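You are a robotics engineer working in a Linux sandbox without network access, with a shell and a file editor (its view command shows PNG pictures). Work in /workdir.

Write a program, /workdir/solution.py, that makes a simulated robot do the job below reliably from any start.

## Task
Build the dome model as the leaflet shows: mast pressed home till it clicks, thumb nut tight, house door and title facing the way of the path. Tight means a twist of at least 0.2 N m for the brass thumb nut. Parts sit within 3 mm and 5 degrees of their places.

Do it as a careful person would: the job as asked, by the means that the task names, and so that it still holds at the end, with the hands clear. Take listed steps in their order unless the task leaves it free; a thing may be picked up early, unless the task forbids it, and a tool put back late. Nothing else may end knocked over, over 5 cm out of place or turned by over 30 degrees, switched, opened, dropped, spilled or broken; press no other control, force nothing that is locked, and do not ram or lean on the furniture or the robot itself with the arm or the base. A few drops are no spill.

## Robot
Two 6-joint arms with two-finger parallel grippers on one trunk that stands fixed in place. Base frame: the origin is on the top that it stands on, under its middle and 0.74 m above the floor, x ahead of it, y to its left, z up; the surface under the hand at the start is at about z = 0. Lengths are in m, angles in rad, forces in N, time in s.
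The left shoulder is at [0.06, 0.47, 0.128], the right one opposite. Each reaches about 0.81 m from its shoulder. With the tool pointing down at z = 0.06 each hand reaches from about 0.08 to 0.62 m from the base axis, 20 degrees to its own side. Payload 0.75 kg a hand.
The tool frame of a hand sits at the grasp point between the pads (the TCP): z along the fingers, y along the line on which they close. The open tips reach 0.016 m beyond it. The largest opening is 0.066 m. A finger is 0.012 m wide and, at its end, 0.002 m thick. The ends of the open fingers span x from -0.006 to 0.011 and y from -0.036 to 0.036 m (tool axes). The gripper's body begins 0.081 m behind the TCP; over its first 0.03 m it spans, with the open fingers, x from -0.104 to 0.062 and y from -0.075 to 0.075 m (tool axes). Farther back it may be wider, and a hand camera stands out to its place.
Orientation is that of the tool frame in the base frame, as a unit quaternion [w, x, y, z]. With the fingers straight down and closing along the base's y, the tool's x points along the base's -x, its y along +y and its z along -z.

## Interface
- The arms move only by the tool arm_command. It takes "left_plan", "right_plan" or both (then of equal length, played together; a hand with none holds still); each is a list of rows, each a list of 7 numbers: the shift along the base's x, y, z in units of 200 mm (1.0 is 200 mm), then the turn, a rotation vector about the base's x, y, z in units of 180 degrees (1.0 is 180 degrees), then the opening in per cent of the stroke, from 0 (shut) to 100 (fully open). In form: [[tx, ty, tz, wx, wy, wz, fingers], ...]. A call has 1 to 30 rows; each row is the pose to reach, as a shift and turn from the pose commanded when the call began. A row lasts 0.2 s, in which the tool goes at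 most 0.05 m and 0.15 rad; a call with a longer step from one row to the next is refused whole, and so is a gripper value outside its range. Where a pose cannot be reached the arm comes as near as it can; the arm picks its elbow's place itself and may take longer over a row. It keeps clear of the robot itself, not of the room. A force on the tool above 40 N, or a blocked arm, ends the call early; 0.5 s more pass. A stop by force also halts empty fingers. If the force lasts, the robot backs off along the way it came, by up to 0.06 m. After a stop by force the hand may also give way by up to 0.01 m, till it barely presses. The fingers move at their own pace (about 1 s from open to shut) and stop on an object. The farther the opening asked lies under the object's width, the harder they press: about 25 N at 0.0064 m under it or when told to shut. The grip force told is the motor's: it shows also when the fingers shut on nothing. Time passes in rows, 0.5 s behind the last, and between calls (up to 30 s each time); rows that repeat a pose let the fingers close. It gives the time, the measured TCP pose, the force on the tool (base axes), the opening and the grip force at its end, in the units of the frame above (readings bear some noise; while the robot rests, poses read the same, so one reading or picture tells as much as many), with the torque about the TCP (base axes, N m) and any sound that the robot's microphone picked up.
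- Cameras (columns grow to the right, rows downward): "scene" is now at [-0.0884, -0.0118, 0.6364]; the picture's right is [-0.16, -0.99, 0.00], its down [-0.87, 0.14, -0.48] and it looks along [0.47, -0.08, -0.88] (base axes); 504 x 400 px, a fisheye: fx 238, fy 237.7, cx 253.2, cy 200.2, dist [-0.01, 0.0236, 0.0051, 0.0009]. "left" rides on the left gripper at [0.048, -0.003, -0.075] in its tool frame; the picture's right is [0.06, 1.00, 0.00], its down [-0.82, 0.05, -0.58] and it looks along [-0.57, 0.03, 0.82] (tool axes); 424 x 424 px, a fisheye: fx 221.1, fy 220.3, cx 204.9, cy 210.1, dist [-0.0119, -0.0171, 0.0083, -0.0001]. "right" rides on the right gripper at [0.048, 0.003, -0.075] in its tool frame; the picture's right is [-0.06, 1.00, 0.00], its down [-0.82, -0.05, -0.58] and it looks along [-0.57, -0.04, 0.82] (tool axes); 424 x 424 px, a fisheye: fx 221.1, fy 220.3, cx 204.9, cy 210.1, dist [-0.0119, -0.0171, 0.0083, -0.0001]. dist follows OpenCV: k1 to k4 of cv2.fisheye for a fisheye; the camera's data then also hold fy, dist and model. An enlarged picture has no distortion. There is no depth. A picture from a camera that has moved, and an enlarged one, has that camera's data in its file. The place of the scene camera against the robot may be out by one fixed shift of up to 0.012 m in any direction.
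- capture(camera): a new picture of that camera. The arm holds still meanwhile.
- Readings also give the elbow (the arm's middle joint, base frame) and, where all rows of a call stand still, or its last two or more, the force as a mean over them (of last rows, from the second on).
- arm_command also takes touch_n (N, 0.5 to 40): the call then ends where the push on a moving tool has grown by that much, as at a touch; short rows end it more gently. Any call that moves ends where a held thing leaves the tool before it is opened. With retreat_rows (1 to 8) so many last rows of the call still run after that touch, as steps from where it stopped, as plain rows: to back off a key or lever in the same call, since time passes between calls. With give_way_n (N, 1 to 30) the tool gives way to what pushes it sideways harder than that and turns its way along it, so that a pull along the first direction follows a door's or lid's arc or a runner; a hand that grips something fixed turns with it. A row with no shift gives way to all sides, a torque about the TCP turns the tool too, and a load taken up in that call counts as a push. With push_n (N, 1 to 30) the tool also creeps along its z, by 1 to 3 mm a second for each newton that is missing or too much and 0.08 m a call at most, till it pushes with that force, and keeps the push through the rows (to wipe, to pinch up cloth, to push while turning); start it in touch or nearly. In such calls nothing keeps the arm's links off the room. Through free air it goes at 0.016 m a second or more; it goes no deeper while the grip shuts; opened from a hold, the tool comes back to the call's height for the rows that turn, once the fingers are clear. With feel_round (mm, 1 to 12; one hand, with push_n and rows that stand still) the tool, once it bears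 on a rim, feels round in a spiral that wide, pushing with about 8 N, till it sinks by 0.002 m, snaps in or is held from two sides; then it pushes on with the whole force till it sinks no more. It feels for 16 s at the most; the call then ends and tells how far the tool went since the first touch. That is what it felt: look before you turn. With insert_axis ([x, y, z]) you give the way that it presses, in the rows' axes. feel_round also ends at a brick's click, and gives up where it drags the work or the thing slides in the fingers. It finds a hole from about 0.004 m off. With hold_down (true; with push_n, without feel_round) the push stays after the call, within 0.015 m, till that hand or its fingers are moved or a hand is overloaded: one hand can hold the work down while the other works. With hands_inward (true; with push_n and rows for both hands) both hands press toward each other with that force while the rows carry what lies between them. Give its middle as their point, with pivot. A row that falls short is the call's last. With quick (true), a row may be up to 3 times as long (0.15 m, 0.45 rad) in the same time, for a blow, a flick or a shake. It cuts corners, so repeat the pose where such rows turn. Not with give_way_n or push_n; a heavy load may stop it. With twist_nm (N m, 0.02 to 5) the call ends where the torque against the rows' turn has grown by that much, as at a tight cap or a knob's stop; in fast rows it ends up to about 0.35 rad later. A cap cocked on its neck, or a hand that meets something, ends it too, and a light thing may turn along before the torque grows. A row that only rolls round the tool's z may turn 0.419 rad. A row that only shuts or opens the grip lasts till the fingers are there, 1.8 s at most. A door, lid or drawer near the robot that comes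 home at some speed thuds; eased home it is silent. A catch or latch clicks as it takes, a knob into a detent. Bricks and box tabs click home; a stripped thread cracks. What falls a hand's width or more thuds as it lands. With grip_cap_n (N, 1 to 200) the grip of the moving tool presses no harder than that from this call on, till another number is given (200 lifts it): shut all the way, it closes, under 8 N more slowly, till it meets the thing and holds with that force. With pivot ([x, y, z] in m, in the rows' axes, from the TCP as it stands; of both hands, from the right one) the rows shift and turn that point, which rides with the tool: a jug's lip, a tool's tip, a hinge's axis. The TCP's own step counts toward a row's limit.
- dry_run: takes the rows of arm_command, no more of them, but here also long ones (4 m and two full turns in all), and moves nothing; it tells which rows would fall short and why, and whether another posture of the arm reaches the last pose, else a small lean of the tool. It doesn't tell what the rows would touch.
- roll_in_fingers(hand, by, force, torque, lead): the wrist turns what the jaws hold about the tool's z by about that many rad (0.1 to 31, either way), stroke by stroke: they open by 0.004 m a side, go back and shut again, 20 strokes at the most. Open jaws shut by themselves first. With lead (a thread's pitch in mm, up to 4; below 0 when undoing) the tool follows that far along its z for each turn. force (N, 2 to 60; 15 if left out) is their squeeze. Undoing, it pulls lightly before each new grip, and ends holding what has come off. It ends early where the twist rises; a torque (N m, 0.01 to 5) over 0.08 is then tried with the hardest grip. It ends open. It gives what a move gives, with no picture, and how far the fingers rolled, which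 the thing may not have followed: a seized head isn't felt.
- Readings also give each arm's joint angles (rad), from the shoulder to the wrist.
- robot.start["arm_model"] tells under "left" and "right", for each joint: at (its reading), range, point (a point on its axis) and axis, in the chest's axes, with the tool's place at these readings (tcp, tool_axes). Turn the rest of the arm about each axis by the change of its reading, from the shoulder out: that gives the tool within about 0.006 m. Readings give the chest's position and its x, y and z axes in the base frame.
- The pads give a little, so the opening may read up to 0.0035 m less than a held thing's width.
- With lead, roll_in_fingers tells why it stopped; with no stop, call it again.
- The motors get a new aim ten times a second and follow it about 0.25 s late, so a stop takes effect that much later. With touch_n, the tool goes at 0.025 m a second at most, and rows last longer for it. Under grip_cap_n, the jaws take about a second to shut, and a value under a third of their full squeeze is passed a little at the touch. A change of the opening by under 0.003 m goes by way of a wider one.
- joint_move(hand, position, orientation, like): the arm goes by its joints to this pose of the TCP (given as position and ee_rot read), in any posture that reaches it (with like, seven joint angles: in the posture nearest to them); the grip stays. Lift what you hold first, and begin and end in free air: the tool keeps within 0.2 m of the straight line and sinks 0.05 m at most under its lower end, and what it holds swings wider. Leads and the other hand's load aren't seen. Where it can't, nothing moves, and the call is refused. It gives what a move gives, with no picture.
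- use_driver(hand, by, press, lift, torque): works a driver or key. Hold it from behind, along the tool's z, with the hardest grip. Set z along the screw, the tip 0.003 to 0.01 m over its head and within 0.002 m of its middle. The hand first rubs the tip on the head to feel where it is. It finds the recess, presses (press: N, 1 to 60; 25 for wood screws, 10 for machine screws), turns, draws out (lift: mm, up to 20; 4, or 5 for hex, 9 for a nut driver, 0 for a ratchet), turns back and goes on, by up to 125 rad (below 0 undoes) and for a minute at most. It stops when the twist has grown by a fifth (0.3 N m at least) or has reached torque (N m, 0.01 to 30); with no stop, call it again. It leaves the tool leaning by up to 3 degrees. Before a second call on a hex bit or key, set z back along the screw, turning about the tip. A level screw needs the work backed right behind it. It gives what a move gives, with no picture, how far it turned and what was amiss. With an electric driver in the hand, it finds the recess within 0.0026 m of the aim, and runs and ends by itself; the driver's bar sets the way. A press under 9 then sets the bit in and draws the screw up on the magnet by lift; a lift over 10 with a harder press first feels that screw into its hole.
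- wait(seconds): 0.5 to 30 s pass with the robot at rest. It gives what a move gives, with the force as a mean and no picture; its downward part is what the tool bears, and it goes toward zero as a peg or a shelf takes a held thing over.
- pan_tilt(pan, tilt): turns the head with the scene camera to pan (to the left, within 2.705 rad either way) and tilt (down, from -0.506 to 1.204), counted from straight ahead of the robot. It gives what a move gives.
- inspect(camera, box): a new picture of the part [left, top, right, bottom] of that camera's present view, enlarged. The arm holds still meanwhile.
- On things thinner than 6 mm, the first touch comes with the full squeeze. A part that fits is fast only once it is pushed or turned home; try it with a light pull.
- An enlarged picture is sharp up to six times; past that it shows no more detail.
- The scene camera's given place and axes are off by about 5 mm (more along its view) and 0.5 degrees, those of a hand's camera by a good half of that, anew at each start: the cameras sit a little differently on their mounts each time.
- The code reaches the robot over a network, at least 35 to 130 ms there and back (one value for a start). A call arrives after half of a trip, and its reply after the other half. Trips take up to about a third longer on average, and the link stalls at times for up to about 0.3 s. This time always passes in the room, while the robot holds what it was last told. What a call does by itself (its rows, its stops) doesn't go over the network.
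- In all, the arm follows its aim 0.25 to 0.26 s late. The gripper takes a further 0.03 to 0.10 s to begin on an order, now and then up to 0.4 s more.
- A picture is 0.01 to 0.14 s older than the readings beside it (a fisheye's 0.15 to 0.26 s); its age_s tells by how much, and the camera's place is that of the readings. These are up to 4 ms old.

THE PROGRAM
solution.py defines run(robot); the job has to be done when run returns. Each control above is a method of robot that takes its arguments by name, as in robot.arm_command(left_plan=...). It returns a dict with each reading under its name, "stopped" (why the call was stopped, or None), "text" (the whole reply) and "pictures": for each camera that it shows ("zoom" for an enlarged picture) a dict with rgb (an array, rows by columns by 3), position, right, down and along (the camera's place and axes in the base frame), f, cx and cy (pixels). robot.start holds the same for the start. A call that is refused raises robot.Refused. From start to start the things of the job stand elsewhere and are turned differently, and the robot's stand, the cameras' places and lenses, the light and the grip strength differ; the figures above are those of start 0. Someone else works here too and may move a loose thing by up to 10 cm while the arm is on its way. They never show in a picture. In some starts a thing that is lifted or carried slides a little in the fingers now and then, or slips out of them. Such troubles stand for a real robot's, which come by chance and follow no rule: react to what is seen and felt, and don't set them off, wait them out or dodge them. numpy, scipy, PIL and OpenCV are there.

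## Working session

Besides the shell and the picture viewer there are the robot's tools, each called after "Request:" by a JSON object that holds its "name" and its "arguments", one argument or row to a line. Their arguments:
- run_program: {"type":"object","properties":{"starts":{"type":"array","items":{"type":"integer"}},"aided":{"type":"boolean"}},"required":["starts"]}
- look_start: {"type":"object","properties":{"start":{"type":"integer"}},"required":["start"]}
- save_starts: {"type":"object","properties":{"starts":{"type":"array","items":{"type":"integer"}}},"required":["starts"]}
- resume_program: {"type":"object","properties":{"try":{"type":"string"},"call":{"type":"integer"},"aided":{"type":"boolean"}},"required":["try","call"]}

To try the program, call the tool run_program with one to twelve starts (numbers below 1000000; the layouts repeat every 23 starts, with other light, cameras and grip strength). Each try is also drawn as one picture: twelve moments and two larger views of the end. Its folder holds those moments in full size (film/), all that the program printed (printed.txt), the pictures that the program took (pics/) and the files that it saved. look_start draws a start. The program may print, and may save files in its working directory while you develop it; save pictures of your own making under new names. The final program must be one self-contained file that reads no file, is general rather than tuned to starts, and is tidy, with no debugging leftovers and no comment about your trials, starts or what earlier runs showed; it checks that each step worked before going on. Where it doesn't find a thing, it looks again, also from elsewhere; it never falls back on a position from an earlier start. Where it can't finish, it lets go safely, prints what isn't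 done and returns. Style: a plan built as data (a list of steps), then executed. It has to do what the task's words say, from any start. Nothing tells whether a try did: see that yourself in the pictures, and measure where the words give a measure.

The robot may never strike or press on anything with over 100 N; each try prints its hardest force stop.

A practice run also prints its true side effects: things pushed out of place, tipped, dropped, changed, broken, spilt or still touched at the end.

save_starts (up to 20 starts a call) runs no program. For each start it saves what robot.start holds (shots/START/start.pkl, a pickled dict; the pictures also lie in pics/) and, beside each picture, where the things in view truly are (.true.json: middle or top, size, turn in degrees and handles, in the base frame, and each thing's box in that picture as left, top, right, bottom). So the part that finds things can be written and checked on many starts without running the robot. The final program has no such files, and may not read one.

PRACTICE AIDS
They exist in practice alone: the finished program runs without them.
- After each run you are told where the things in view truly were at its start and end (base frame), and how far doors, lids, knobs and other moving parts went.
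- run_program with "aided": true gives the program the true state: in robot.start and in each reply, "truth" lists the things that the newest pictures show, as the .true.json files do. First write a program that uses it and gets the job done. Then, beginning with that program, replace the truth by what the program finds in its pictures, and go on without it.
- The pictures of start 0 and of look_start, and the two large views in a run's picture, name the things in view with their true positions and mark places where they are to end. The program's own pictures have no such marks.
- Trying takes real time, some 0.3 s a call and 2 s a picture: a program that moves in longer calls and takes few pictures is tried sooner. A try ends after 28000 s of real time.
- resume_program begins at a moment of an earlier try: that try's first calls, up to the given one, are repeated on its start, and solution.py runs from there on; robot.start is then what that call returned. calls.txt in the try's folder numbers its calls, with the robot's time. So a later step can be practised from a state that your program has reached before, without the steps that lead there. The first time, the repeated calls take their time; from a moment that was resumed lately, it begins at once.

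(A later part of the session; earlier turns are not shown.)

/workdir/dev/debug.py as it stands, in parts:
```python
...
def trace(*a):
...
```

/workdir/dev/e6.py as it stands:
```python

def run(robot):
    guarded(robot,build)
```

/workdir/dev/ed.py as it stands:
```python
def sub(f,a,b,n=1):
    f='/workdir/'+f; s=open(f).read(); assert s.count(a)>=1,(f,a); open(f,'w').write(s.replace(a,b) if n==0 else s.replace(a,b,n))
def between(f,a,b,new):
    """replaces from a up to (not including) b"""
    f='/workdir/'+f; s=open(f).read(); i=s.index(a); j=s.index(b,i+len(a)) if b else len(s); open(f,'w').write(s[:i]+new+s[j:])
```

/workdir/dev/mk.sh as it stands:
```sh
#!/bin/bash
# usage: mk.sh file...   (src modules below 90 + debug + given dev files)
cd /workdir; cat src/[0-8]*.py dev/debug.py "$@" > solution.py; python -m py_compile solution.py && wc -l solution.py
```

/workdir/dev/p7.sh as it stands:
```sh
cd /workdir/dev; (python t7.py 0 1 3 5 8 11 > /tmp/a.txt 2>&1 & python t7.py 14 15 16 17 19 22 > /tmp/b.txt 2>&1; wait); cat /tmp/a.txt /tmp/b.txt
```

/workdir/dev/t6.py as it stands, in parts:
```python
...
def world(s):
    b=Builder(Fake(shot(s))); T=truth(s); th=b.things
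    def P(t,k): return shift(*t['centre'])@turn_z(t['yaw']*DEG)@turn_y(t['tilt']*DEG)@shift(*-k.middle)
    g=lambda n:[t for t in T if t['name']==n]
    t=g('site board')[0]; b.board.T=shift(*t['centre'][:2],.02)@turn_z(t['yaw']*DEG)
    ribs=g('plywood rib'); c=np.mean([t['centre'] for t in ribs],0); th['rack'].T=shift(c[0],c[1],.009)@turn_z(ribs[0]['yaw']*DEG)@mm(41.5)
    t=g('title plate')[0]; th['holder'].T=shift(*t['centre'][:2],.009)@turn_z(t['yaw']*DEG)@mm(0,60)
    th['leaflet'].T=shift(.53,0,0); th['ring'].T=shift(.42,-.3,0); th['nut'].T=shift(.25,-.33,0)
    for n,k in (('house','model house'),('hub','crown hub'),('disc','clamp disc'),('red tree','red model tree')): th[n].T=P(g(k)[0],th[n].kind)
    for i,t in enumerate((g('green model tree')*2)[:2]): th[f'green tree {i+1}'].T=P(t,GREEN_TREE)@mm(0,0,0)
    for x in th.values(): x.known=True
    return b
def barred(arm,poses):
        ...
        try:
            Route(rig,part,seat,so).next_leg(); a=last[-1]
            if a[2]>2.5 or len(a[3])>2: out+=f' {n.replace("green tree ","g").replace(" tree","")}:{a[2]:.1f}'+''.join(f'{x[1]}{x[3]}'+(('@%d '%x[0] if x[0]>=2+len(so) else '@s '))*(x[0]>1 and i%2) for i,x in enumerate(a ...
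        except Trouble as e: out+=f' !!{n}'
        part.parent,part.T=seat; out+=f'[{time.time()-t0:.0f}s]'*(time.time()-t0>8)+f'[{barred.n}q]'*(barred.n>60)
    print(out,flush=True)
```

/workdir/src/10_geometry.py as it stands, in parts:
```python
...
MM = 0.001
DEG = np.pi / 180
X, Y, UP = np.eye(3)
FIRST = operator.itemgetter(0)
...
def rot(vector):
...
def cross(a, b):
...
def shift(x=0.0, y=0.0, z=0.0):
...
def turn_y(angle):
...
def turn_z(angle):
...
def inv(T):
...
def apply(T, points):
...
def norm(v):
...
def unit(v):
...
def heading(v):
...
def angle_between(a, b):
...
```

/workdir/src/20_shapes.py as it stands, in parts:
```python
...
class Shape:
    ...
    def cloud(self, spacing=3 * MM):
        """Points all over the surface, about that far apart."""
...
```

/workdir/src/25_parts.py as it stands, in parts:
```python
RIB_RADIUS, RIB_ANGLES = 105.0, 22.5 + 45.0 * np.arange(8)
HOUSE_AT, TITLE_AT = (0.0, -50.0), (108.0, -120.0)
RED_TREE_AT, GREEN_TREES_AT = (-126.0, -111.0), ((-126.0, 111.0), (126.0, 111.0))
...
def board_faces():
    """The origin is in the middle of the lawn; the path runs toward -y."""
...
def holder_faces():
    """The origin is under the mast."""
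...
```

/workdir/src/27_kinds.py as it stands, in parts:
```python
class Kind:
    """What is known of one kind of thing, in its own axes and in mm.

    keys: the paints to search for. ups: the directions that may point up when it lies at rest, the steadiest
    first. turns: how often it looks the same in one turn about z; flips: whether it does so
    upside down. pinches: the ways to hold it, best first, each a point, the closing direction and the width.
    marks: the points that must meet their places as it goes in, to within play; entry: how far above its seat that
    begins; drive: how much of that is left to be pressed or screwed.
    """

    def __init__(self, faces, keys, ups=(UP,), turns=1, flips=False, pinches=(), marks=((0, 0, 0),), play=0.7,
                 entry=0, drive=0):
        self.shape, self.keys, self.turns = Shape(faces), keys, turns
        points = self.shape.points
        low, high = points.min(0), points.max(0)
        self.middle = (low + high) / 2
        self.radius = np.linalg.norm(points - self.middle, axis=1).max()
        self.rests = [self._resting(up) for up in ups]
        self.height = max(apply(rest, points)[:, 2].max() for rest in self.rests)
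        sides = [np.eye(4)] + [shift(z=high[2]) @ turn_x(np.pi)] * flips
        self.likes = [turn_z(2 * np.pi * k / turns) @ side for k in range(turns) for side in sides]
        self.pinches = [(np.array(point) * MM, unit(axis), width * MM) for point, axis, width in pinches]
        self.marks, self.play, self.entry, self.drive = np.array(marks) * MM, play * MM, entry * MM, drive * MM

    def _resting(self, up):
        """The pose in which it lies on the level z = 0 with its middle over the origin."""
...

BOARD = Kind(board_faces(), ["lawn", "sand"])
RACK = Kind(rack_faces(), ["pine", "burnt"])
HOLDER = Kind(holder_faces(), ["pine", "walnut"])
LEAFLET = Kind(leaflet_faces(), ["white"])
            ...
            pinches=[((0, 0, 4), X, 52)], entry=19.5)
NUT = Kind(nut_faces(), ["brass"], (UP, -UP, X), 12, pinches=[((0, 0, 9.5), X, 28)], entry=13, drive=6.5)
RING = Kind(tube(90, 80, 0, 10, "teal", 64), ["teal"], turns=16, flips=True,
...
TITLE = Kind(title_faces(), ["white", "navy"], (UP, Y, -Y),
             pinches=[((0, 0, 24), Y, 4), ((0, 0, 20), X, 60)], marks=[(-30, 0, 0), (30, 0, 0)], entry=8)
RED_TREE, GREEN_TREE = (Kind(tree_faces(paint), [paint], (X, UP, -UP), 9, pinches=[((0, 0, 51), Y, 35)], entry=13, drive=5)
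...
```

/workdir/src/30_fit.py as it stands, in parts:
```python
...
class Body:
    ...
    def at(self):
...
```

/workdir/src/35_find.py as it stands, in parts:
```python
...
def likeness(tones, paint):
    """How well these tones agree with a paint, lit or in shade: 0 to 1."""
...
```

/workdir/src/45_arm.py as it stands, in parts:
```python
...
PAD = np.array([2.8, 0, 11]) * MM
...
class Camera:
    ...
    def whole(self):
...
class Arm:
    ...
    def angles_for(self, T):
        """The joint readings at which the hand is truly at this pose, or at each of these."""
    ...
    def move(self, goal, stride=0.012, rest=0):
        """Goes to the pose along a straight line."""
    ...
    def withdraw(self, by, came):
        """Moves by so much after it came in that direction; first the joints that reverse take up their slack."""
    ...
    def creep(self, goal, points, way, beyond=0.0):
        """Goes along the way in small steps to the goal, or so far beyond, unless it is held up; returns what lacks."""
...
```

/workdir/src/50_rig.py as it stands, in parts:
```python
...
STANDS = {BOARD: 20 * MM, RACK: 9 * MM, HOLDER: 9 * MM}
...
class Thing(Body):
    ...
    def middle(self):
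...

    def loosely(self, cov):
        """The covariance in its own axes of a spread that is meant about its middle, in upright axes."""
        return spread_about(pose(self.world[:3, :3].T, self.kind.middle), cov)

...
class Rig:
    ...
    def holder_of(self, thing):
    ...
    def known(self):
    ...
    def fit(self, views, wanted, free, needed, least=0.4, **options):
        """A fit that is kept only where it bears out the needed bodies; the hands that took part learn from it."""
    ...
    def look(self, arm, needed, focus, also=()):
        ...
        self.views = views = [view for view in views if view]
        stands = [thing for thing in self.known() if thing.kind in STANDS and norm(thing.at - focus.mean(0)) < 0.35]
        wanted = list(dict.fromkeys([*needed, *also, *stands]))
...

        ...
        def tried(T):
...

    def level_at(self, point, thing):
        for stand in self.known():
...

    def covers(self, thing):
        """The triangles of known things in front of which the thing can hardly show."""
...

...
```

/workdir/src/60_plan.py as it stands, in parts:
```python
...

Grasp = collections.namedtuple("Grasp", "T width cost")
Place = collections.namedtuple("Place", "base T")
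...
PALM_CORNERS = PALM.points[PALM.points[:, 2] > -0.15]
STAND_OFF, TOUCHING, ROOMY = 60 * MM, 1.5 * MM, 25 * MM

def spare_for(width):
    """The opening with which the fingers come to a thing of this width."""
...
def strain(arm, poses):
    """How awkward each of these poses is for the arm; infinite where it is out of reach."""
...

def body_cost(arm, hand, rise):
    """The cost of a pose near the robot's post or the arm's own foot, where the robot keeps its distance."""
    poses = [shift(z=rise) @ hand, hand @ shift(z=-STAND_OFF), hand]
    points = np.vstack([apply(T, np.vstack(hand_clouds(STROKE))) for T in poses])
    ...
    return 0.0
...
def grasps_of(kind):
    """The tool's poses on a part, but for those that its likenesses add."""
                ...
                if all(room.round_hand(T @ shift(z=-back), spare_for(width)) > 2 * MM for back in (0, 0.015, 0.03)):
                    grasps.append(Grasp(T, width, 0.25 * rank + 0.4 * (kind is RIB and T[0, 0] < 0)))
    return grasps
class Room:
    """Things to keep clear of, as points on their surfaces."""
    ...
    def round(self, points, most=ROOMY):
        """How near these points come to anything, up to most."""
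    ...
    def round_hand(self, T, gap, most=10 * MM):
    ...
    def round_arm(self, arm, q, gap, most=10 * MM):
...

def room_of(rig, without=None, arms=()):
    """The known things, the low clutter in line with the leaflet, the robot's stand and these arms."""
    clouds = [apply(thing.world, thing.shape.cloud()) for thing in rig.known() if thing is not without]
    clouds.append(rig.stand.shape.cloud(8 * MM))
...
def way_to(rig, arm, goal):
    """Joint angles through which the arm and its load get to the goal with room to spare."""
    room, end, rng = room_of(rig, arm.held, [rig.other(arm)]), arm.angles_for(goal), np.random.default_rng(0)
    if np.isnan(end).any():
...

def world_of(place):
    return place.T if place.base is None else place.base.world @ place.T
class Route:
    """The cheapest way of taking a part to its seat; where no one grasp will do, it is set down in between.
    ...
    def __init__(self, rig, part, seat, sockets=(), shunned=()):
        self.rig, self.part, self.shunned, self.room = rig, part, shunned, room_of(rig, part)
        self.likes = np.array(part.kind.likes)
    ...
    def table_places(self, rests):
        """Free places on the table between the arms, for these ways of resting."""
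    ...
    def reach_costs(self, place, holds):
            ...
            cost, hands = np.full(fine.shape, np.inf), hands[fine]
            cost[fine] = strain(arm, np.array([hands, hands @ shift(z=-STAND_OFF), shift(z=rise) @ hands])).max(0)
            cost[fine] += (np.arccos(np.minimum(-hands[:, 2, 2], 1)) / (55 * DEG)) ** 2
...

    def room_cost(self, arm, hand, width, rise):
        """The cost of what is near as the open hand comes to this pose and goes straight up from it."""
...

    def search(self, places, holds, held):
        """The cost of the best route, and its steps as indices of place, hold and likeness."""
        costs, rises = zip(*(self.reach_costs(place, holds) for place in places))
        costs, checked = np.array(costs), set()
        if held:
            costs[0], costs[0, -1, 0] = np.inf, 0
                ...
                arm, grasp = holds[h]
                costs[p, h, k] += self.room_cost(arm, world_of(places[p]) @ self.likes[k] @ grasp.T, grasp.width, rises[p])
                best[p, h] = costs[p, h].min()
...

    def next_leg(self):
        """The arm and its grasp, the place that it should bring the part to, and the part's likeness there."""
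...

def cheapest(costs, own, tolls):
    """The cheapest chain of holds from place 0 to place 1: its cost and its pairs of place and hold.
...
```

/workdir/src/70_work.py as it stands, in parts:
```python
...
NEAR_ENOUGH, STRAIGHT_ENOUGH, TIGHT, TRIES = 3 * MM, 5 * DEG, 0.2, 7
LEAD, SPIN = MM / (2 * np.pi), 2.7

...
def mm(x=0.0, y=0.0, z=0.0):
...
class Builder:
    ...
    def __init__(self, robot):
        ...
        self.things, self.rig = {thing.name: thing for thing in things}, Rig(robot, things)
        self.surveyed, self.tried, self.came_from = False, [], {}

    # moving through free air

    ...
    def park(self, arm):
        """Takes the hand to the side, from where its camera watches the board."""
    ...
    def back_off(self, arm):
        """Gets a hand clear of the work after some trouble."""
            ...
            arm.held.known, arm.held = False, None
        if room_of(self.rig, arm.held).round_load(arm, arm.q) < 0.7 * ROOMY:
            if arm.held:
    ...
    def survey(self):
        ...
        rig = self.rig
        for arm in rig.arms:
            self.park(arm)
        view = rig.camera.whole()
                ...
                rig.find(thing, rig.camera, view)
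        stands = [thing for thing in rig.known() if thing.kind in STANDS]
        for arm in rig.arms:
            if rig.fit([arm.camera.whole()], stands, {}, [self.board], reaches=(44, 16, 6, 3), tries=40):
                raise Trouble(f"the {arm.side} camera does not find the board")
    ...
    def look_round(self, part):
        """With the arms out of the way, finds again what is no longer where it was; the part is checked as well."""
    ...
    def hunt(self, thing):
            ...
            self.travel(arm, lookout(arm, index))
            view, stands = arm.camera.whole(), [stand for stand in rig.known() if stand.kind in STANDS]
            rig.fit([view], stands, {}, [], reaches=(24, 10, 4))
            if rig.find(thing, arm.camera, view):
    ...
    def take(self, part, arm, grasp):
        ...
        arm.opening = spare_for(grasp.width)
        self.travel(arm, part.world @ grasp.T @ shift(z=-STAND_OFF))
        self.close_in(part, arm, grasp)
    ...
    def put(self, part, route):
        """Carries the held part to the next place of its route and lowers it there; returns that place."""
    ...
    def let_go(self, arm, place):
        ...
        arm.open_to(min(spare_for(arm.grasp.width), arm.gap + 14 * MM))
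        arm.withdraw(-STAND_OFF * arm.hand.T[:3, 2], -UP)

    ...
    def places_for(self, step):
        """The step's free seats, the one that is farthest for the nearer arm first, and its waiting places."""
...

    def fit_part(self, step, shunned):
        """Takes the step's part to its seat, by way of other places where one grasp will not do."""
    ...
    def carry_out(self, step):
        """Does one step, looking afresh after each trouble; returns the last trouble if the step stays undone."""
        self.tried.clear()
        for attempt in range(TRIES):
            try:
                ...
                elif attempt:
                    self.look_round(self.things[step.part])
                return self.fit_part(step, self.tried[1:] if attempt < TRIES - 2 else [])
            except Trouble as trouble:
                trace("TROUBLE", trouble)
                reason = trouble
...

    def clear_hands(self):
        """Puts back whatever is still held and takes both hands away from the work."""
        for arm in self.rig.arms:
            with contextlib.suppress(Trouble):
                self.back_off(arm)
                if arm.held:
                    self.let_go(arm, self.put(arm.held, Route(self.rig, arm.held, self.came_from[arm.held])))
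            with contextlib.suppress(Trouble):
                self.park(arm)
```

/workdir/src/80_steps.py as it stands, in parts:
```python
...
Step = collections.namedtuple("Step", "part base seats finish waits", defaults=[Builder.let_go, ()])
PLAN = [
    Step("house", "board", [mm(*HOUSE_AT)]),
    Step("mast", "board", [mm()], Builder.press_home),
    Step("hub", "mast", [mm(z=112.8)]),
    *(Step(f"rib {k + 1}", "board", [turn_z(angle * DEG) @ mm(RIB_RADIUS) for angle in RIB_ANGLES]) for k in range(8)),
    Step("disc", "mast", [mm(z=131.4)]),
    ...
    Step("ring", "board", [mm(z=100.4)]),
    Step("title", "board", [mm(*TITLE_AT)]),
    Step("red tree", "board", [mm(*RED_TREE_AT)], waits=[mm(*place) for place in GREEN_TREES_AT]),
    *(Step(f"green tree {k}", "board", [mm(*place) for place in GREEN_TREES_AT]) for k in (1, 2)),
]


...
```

View /workdir/v/a.png

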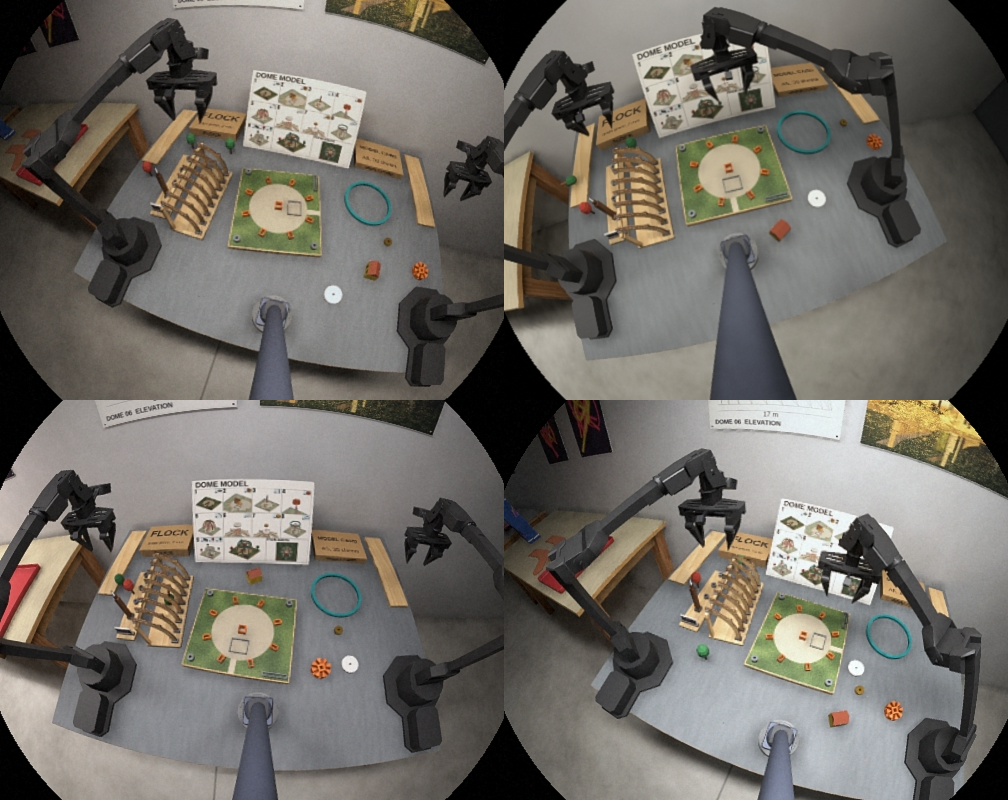

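```bash
cd /workdir; cat > /tmp/e.py <<'EOF'
import sys; sys.path.insert(0,'/workdir/dev')
from ed import *
sub('src/27_kinds.py','''BOARD = Kind(board_faces(), ["lawn", "sand"])
''','''BOARD = Kind(board_faces(), ["lawn", "sand"],
             pinches=[((*at, 9), axis, 20) for at in (RED_TREE_AT, *GREEN_TREES_AT) for axis in (X, Y, X + Y, X - Y)])
''')
sub('src/27_kinds.py','''HOLDER = Kind(holder_faces(), ["pine", "walnut"])''','''HOLDER = Kind(holder_faces(), ["pine", "walnut"], pinches=[((0, y, 8.5), axis, 20.5) for y in (0, 60, 120) for axis in (X, Y)])''')
sub('src/27_kinds.py','''pinches=[((0, 0, 24), Y, 4), ((0, 0, 20), X, 60)], marks''','''pinches=[*(((x, 0, 24), Y, 4) for x in (0, 17, -17)), ((0, 0, 20), X, 60)],
             marks''')
sub('src/50_rig.py','''    def loosely(self, cov):''','''    def bears(self, point):
        """Whether the point lies over this thing."""
        local, points = apply(inv(self.world), point), self.shape.points
        return ((local > points.min(0)) & (local < points.max(0)))[:2].all()

    def loosely(self, cov):''')
between('src/50_rig.py','    def level_at(','    def covers(','''    def stands(self):
        return [thing for thing in self.known() if thing.kind in STANDS]

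    def level_at(self, point, thing):
        if thing.kind in STANDS:
            return 0.0
        return next((STANDS[stand.kind] for stand in self.stands() if stand.bears(point)), 0.0)

''')
sub('src/50_rig.py','''stands = [thing for thing in self.known() if thing.kind in STANDS and norm(thing.at - focus.mean(0)) < 0.35]''','''stands = [stand for stand in self.stands() if norm(stand.at - focus.mean(0)) < 0.35]''')
sub('src/70_work.py','''        stands = [thing for thing in rig.known() if thing.kind in STANDS]
        for arm in rig.arms:
            if rig.fit([arm.camera.whole()], stands, {}''','''        for arm in rig.arms:
            if rig.fit([arm.camera.whole()], rig.stands(), {}''')
sub('src/70_work.py','''            view, stands = arm.camera.whole(), [stand for stand in rig.known() if stand.kind in STANDS]
            rig.fit([view], stands, {}''','''            view = arm.camera.whole()
            rig.fit([view], rig.stands(), {}''')
sub('src/60_plan.py','def room_of(rig, without=None, arms=()):','def room_of(rig, without, arms=()):')
sub('src/60_plan.py','if thing is not without]','if thing not in without]')
sub('src/60_plan.py','room_of(rig, arm.held, [rig','room_of(rig, [arm.held], [rig')
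sub('src/60_plan.py','room_of(rig, part)','room_of(rig, [part])')
sub('src/70_work.py','room_of(self.rig, arm.held)','room_of(self.rig, [arm.held])')
between('src/60_plan.py','    def next_leg(self):','def cheapest(','''    def best(self):
        """The cost of the best route, and for each of its stops the place, the arm, its grasp and the likeness."""
        holder = self.rig.holder_of(self.part)
        holds = [(arm, grasp) for arm in self.rig.arms for grasp in grasps_of(self.part.kind)]
        if holder:
            holds.append((holder, holder.grasp._replace(T=inv(self.part.T), cost=0)))
        places, rests = self.places, self.part.kind.rests
        total, steps = self.search(places, holds, holder)
        for too_dear, sockets, ways in ((4, self.sockets, rests[:1]), (9, [], rests[1:])):
            if total > too_dear:
                places = places + sockets + self.table_places(ways)
                total, steps = self.search(places, holds, holder)
        trace("plan", self.part.name, round(total, 2), [(p, holds[h][0].side[0], h, round(angle_between((world_of(places[p]) @ self.likes[k] @ holds[h][1].T)[:3, 2], -UP) / DEG)) for p, h, k in steps])
        return total, [(places[p], *holds[h], self.likes[k]) for p, h, k in steps]

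    def next_leg(self):
        """The arm and its grasp, the place that it should bring the part to, and the part's likeness there."""
        stops = self.best()[1]
        if not stops:
            raise NoRoute(f"no grasp takes the {self.part.name} to its place")
        (_, arm, grasp, first), (place, _, _, second) = stops[:2]
        return arm, grasp._replace(T=first @ grasp.T), place, second @ inv(first)


def hold_for_sliding(rig, stand, by):
    """The cost, the arm and the grasp for sliding a stand by so much, with the pull in line with its middle."""
    load = [thing for thing in rig.known() if stand.bears(thing.middle)]
    room, outline = room_of(rig, load), apply(stand.world, stand.shape.cloud(5 * MM))
    if any(room.round(outline + share * by + 3 * MM * UP) < 3 * MM for share in (0.5, 1)):
        return np.inf, None, None
    grasps = [grasp._replace(cost=0) for grasp in grasps_of(stand.kind)
              if abs(cross(apply(stand.world @ grasp.T, PAD) - stand.middle, unit(by))[2]) < 20 * MM]
    holds = [(arm, grasp) for arm in rig.arms if not arm.held for grasp in grasps]
    route = Route(rig, stand, Place(None, shift(*by) @ stand.world))
    total, steps = route.search(route.places, holds, None) if holds else (np.inf, [])
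    return (total, *holds[steps[0][1]]) if steps else (np.inf, None, None)


''')
sub('src/60_plan.py','''def world_of(place):''','''class NoRoute(Trouble):
    """No chain of grasps takes a part to its seat."""


def world_of(place):''')
sub('src/70_work.py','''    def fit_part(self, step, shunned):''','''    def best_slide(self, step):
        """The stand, its shift, the arm and the grasp of the slide that opens the best route for the step's part."""
        part, options = self.things[step.part], []

        def cost_after(stand, by):
            load = {thing: thing.T for thing in self.rig.known() if not thing.parent and stand.bears(thing.middle)}
            for thing, T in load.items():
                thing.T = shift(*by) @ T
            seat, *sockets = self.places_for(step)
            cost = Route(self.rig, part, seat, sockets).best()[0]
            for thing, T in load.items():
                thing.T = T
            return cost

        if cost_after(self.board, 0 * UP) < np.inf:
            return None
        for stand, length, angle in itertools.product(self.rig.stands(), (0.6 * SLIDE, SLIDE), range(0, 360, 45)):
            by = length * (stand.world @ turn_z(angle * DEG))[:3, 0]
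            if (stand is self.board or stand.bears(part.middle)) and norm(self.slid[stand] + by) < SLIDE + MM:
                cost, arm, grasp = hold_for_sliding(self.rig, stand, by)
                if arm:
                    options.append((0.3 * cost + 0.5 * length / SLIDE + cost_after(stand, by), stand, by, arm, grasp))
        trace("slides", [(round(o[0], 1), o[1].name, o[2] / MM, o[3].side) for o in sorted(options, key=FIRST)[:3]])
        return next((option[1:] for option in sorted(options, key=FIRST) if option[0] < np.inf), None)

    def make_room(self, step):
        """Where no route is open, slides the board or the part's stand by a few centimetres."""
        slide = self.best_slide(step)
        if slide:
            stand, by, arm, grasp = slide
            self.take(stand, arm, grasp)
            start = arm.hand.T
            self.slid[stand] += by
            for _ in range(2):
                arm.move(shift(*by) @ start, stride=0.005, rest=2)
            stand.T = shift(*(arm.hand.T - start)[:2, 3]) @ stand.T
            arm.slide(-6 * MM * unit(by))
            self.let_go(arm, None)

    def fit_part(self, step, shunned):''')
sub('src/70_work.py','''        self.surveyed, self.tried, self.came_from = False, [], {}
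''','''        self.surveyed, self.tried, self.came_from = False, [], {}
        self.slid = collections.defaultdict(lambda: np.zeros(3))
''')
sub('src/70_work.py','LEAD, SPIN = MM / (2 * np.pi), 2.7','LEAD, SPIN, SLIDE = MM / (2 * np.pi), 2.7, 40 * MM')
sub('src/70_work.py','''        self.tried.clear()
        for attempt in range(TRIES):''','''        reason = None
        self.tried.clear()
        for attempt in range(TRIES):''')
sub('src/70_work.py','''                    self.look_round(self.things[step.part])
''','''                    self.look_round(self.things[step.part])
                if isinstance(reason, NoRoute) and self.make_room(step):
                    self.look_round(self.things[step.part])
''')
sub('src/70_work.py','''            self.let_go(arm, None)
''','''            self.let_go(arm, None)
        return bool(slide)
''')
sub('src/70_work.py','''slides the board or the part's stand by a few centimetres."""''','''slides the board or the part's stand by a few centimetres; tells whether it did."""''')
sub('src/80_steps.py','''    Step("title", "board", [mm(*TITLE_AT)]),
''','')
sub('src/80_steps.py','''for k in (1, 2)),
''','''for k in (1, 2)),
    Step("title", "board", [mm(*TITLE_AT)]),
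''')
sub('dev/t6.py',"""        try:
            Route(rig,part,seat,so).next_leg(); a=last[-1]""","""        sl=b.best_slide(step)
        if sl:
            out+=f' <{sl[0].name[0]}{sl[1][0]*1000:.0f},{sl[1][1]*1000:.0f}{sl[2].side[0]}>'
            for t in [t for t in rig.known() if not t.parent and sl[0].bears(t.middle)]: t.T=shift(*sl[1])@t.T
            b.slid[sl[0]]+=sl[1]; seat,*so=b.places_for(step)
        try:
            Route(rig,part,seat,so).next_leg(); a=last[-1]""")
sub('dev/t6.py',"""[{time.time()-t0:.0f}s]'*(time.time()-t0>8)+f'[{barred.n}q]'*(barred.n>60)""","""[{time.time()-t0:.0f}s]'*(time.time()-t0>30)+f'[{barred.n}q]'*(barred.n>200)""")
sub('dev/t6.py',"if a[2]>2.5 or len(a[3])>2:","if a[2]>2.5 or len(a[3])>2 or sl:")
EOF
python /tmp/e.py; cd dev; (python t6.py 4 8 5 6 7 > /tmp/a.txt 2>&1 & python t6.py 22 16 18 19 20 > /tmp/b.txt 2>&1; wait); cat /tmp/a.txt /tmp/b.txt
```

```text
4: nut:4.4r0r0@2 l0l0[354q] <h40,1l> title:4.4l10l10@51 r20r20[50s][1601q]
8: nut:5.4r20r20@6 l0l0 <b-19,-15l> g1:11.4l53l45@144 l45l45@6 r45r45 title:6.0l20l20@61 l0l0
5: <b-28,29l> nut:4.3r0r0@2 l0l0[439q] title:3.7l20l20@21 r0r0
6: !!nut g1:7.6l45l45@141 r10r10 title:3.3l10l10@5 r10r10
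7: <b-17,-17l> nut:1.0r0r0[396q] title:4.0l20l20@11 r20r20
22: rib 4:2.5l0l0@s r10r10[240q] g1:3.9l0l0@s r30r30 title:6.6l10l10@49 r30r30
16: !!nut g1:5.8l36l30@91 r45r45 g2:5.4l36l60@137 l0l0 title:3.5l10l10@48 r20r20
18: <b-28,-28l> nut:0.8r0r0[338q] g1:7.5l60l30@78 r45r45 title:4.1l20l20@21 r10r10
19: !!nut g1:2.2l10l10@s r10r10 title:3.3l10l10@107 l10l10
20: rib 2:2.4l10l10@s r10r10 rib 3:2.3l10l10@s r0r0 rib 4:3.1l10l10@s r10r10 rib 5:3.8r60r60 !!nut g1:5.9l45l45@58 r45r45 title:3.3l0l0@28 r10r10
```

```bash
cd /workdir/dev; cat > an20.py <<'EOF'
from t6 import *
import kit; kit.trace=lambda *a:None
barred.n=0
for s in map(int,sys.argv[1:]):
    b=world(s); rig=b.rig
    for step in PLAN:
        part=b.things[step.part]; seat,*so=b.places_for(step)
        if step.part=='nut': break
        part.parent,part.T=seat
    st=b.board; print(s,st.at.round(3),round(heading(st.T[:,0])/DEG),[round(norm((st.at-a.link.shoulder)[:2]),3) for a in rig.arms], rig.arms[0].link.shoulder)
    load=[t for t in rig.known() if st.bears(t.middle)]; out=apply(st.world,st.shape.cloud(5*MM))
    for ang in (45,135,225,315):
        by=.04*(st.world@turn_z(ang*DEG))[:3,0]
        d={t.name:Room([apply(t.world,t.shape.cloud())],False).round(out+by+3*MM*UP) for t in rig.known() if t not in load}; k=min(d,key=d.get)
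        c=hold_for_sliding(rig,st,by)[0]
        print('  ',(by*1000).round()[:2],k,round(d[k]*1000),round(c,1),round(min(norm((st.at+by-a.link.shoulder)[:2]) for a in rig.arms),3))
a=rig.arms[0]
for d in (.48,.49,.5,.51,.52,.53,.54):
    print(d,[a.angles_for(shift(a.link.shoulder[0]+d,a.link.shoulder[1],z)@turn_y(np.pi))[[2,4]] for z in (.179,.2,.239)])
EOF
python an20.py 6 16 19 20
```

```text
6 [ 0.35  0.02  0.02] -84 [0.539, 0.566] [ 0.06  0.47  0.13]
   [ 31. -25.] leaflet 2 inf 0.562
   [ 25.  31.] rack 0 inf 0.527
   [-31.  25.] rack 1 inf 0.501
   [-25. -31.] leaflet 25 0.3 0.527
16 [ 0.33  0.01  0.02] -87 [0.534, 0.55] [ 0.06  0.47  0.13]
   [ 30. -27.] leaflet 25 0.1 0.543
   [ 27.  30.] rack 0 inf 0.524
   [-30.  27.] rack 1 inf 0.496
   [-27. -30.] leaflet 25 0.3 0.511
19 [ 0.35  0.04  0.02] -180 [0.517, 0.593] [ 0.06  0.47  0.13]
   [-28. -28.] leaflet 25 0.1 0.525
   [ 28. -28.] leaflet 1 inf 0.556
   [ 28.  28.] rack 0 inf 0.511
   [-28.  28.] rack 1 inf 0.478
20 [ 0.34 -0.05  0.02] -88 [0.592, 0.508] [ 0.06  0.47  0.13]
   [ 29. -27.] ring 1 inf 0.504
   [ 27.  29.] rack 6 0.1 0.548
   [-29.  27.] rack 7 0.1 0.516
   [-27. -29.] ring 1 inf 0.469
0.48 [array([ 1.13,  1.58]), array([ 1.05,  1.66]), array([ 0.87,  1.81])]
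0.49 [array([ 1.06,  1.61]), array([ 0.98,  1.68]), array([ 0.78,  1.84])]
0.5 [array([ 0.98,  1.64]), array([ 0.9 ,  1.72]), array([ 0.67,  1.89])]
0.51 [array([ 0.9 ,  1.67]), array([ 0.81,  1.75]), array([ 0.53,  1.95])]
0.52 [array([ 0.81,  1.71]), array([ 0.7,  1.8]), array([ 0.22,  2.1 ])]
0.53 [array([ 0.7 ,  1.76]), array([ 0.56,  1.86]), array([ nan,  nan])]
0.54 [array([ 0.57,  1.82]), array([ 0.33,  1.97]), array([ nan,  nan])]
```

```bash
cd /workdir; cat > /tmp/e.py <<'EOF'
import sys; sys.path.insert(0,'/workdir/dev')
from ed import *
sub('src/27_kinds.py','''             pinches=[((*at, 9), axis, 20) for at in (RED_TREE_AT, *GREEN_TREES_AT) for axis in (X, Y, X + Y, X - Y)])
''','''             pinches=[((*at, 9), axis, 20) for at in (RED_TREE_AT, *GREEN_TREES_AT) for axis in (X + Y, X - Y)]
             + [(R @ (RIB_RADIUS + 2, 0, 8), R @ Y, 14) for R in (rot(angle * DEG * UP) for angle in RIB_ANGLES)])
''')
sub('src/27_kinds.py','''                 entry=0, drive=0):''','''                 entry=0, drive=0, stand_off=60):''')
sub('src/27_kinds.py','''        self.marks, self.play, self.entry, self.drive = np.array(marks) * MM, play * MM, entry * MM, drive * MM
''','''        self.marks, self.play, self.entry, self.drive = np.array(marks) * MM, play * MM, entry * MM, drive * MM
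        self.stand_off = stand_off * MM
''')
sub('src/27_kinds.py','''is left to be pressed or screwed.
''','''is left to be pressed or screwed. stand_off: from how far the fingers come to it.
''')
sub('src/27_kinds.py','entry=13, drive=6.5)','entry=13, drive=6.5, stand_off=40)')
sub('src/60_plan.py','"T width cost")','"T width stand_off cost")')
sub('src/60_plan.py','STAND_OFF, TOUCHING, ROOMY = 60 * MM, 1.5 * MM, 25 * MM','TOUCHING, ROOMY = 1.5 * MM, 25 * MM')
sub('src/60_plan.py','def body_cost(arm, hand, rise):','def body_cost(arm, hand, stand_off, rise):')
sub('src/60_plan.py','poses = [shift(z=rise) @ hand, hand @ shift(z=-STAND_OFF), hand]','poses = [shift(z=rise) @ hand, hand @ shift(z=-stand_off), hand]')
sub('src/60_plan.py','Grasp(T, width, 0.25','Grasp(T, width, kind.stand_off, 0.25')
sub('src/60_plan.py','''            cost[fine] = strain(arm, np.array([hands, hands @ shift(z=-STAND_OFF), shift(z=rise) @ hands])).max(0)''','''            cost[fine] = strain(arm, np.array([hands, hands @ shift(z=-self.part.kind.stand_off), shift(z=rise) @ hands])).max(0)''')
between('src/60_plan.py','    def room_cost(','    def search(','''    def room_cost(self, arm, hand, grasp, rise):
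        """The cost of what is near as the open hand comes to this pose and goes straight up from it."""
        gap = spare_for(grasp.width)
        least = self.room.round_arm(arm, arm.angles_for(hand), gap)
        for T in [hand @ shift(z=-grasp.stand_off * k / 3) for k in (1, 2, 3)] + [shift(z=z) @ hand for z in (0.015, rise / 2, rise)]:
            least = min(least, self.room.round_hand(T, gap))
            if least < TOUCHING:
                return np.inf
        return 1.5 * (1 - least / (10 * MM)) ** 2 + body_cost(arm, hand, grasp.stand_off, rise)

''')
sub('src/60_plan.py','grasp.T, grasp.width, rises[p])','grasp.T, grasp, rises[p])')
sub('src/70_work.py','grasp.T @ shift(z=-STAND_OFF))','grasp.T @ shift(z=-grasp.stand_off))')
sub('src/70_work.py','arm.withdraw(-STAND_OFF * arm.hand','arm.withdraw(-arm.grasp.stand_off * arm.hand')
sub('src/70_work.py','range(0, 360, 45)):','np.arange(0, 360, 22.5)):')
sub('dev/t6.py',"th['ring'].T=shift(.42,-.3,0)","th['ring'].T=shift(.42,-.34,0)")
EOF
python /tmp/e.py; grep -n STAND_OFF src/*; cd dev; (python t6.py 5 6 7 4 > /tmp/a.txt 2>&1 & python t6.py 16 18 19 20 > /tmp/b.txt 2>&1; wait); cat /tmp/a.txt /tmp/b.txt
```

```text
5: <b-17,17l> nut:4.3r0r0@2 l0l0[875q] title:3.6l10l10@33 r0r0
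6: <b-19,15l> nut:5.1r0r0@5 l0l0[436q] g1:7.6l45l45@139 r10r10 title:3.5l10l10@60 r20r20
7: title:3.5l10l10@25 r20r20
4: nut:4.3r0r0@2 l0l0[370q] <h37,16l> title:4.2l0l0@7 r10r10[74s][2414q]
16: <b-27,-30l> nut:1.2r0r0 g1:5.5l0l20@44 r45r45 g2:2.7l45l45 title:3.5l10l10@37 r10r10
18: <b-17,-17l> nut:0.9r0r0[360q] g1:6.5l45l45@47 r15r75 title:3.8l10l10@48 r20r20
19: nut:5.2r0r0@5 l0l0[468q] g1:2.2l10l10@s r10r10 title:3.3l10l10@107 l10l10
20: rib 2:2.4l10l10@s r10r10 rib 3:2.3l10l10@s r0r0 rib 4:3.1l10l10@s r10r10 rib 5:3.8r60r60 g1:5.9l45l45@58 r45r45 title:3.3l0l0@28 r10r10
```

```bash
cd /workdir; cat > /tmp/e.py <<'EOF'
import sys; sys.path.insert(0,'/workdir/dev')
from ed import *
sub('src/60_plan.py','def body_cost(arm, hand, stand_off, rise):','def body_cost(arm, hand, grasp, rise):')
sub('src/60_plan.py','poses = [shift(z=rise) @ hand, hand @ shift(z=-stand_off), hand]','poses = [shift(z=rise) @ hand, hand @ shift(z=-grasp.stand_off), hand]')
sub('src/60_plan.py',' + body_cost(arm, hand, grasp.stand_off, rise)','')
between('src/60_plan.py','''        costs, checked = np.array(costs), set()''','    def best(self):','''        costs, checks = np.array(costs), collections.defaultdict(lambda: [body_cost, self.room_cost])
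        if held:
            costs[0], costs[0, -1, 0], checks[0, len(holds) - 1, 0] = np.inf, 0, []
        tolls = np.array([0, 0] + [2 + (place.base is None) for place in places[2:]])
        own, best = np.array([grasp.cost for _, grasp in holds]), costs.min(2)
        while True:
            total, steps = cheapest(best, own, tolls)
            steps = [(p, h, int(costs[p, h].argmin())) for p, h in steps]
            due = max((len(checks[step]) for step in steps), default=0)
            if not due:
                return total, steps
            for p, h, k in (step for step in steps if len(checks[step]) == due):
                arm, grasp = holds[h]
                costs[p, h, k] += checks[p, h, k].pop()(arm, world_of(places[p]) @ self.likes[k] @ grasp.T, grasp, rises[p])
                best[p, h] = costs[p, h].min()

''')
sub('src/60_plan.py','''and its steps as indices of place, hold and likeness."""''','''and its steps as indices of place, hold and likeness.

        The slow checks are made only on the steps of the route that leads so far.
        """''')
between('src/70_work.py','    def clear_hands(self):',None,'''    def clear_hands(self):
        """Puts back whatever is still held and takes both hands away from the work."""
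        for arm in self.rig.arms:
            with contextlib.suppress(Trouble):
                self.back_off(arm)
                if arm.held:
                    self.put_aside(arm)
            with contextlib.suppress(Trouble):
                self.park(arm)
''')
sub('src/70_work.py','    def clear_hands(self):','''    def put_aside(self, arm):
        """Sets the held part down where it came from, or else lowers it onto whatever is under it."""
        part = arm.held
        try:
            place = self.put(part, Route(self.rig, part, self.came_from[part]))
        except Trouble:
            place = Place(None, part.world)
            arm.creep(shift(z=-apply(part.world, part.shape.points)[:, 2].min()) @ arm.hand.T, [PAD], -UP)
        self.let_go(arm, place)

    def clear_hands(self):''')
EOF
python /tmp/e.py; cd dev; (python t6.py 5 4 > /tmp/a.txt 2>&1 & python t6.py 8 22 > /tmp/b.txt 2>&1; wait); cat /tmp/a.txt /tmp/b.txt; cd ..; grep -h real runs/020*/trace.txt runs/024*/trace.txt
```

```text
5: <b-17,17l> nut:4.3r0r0@2 l0l0 title:3.6l10l10@33 r0r0
4: nut:4.3r0r0@2 l0l0 <h37,16l> title:4.2l0l0@7 r10r10[93s][1059q]
8: nut:5.4r20r20@6 l0l0 <b-19,-15l> g1:11.4l53l45@144 l45l45@6 r45r45 title:6.0l20l20@61 l0l0
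22: rib 4:2.5l0l0@s r10r10 g1:3.9l0l0@s r30r30 title:6.6l10l10@49 r30r30
[850 917s] real 998 cpu 97
[1033 1376s] real 1353 cpu 116
[1288 1441s] real 1461 cpu 127
[815 783s] real 890 cpu 91
[1012 1936s] real 1214 cpu 52
```

```bash
cd /workdir; dev/mk.sh dev/e6.py
```

```text
2073 solution.py
```

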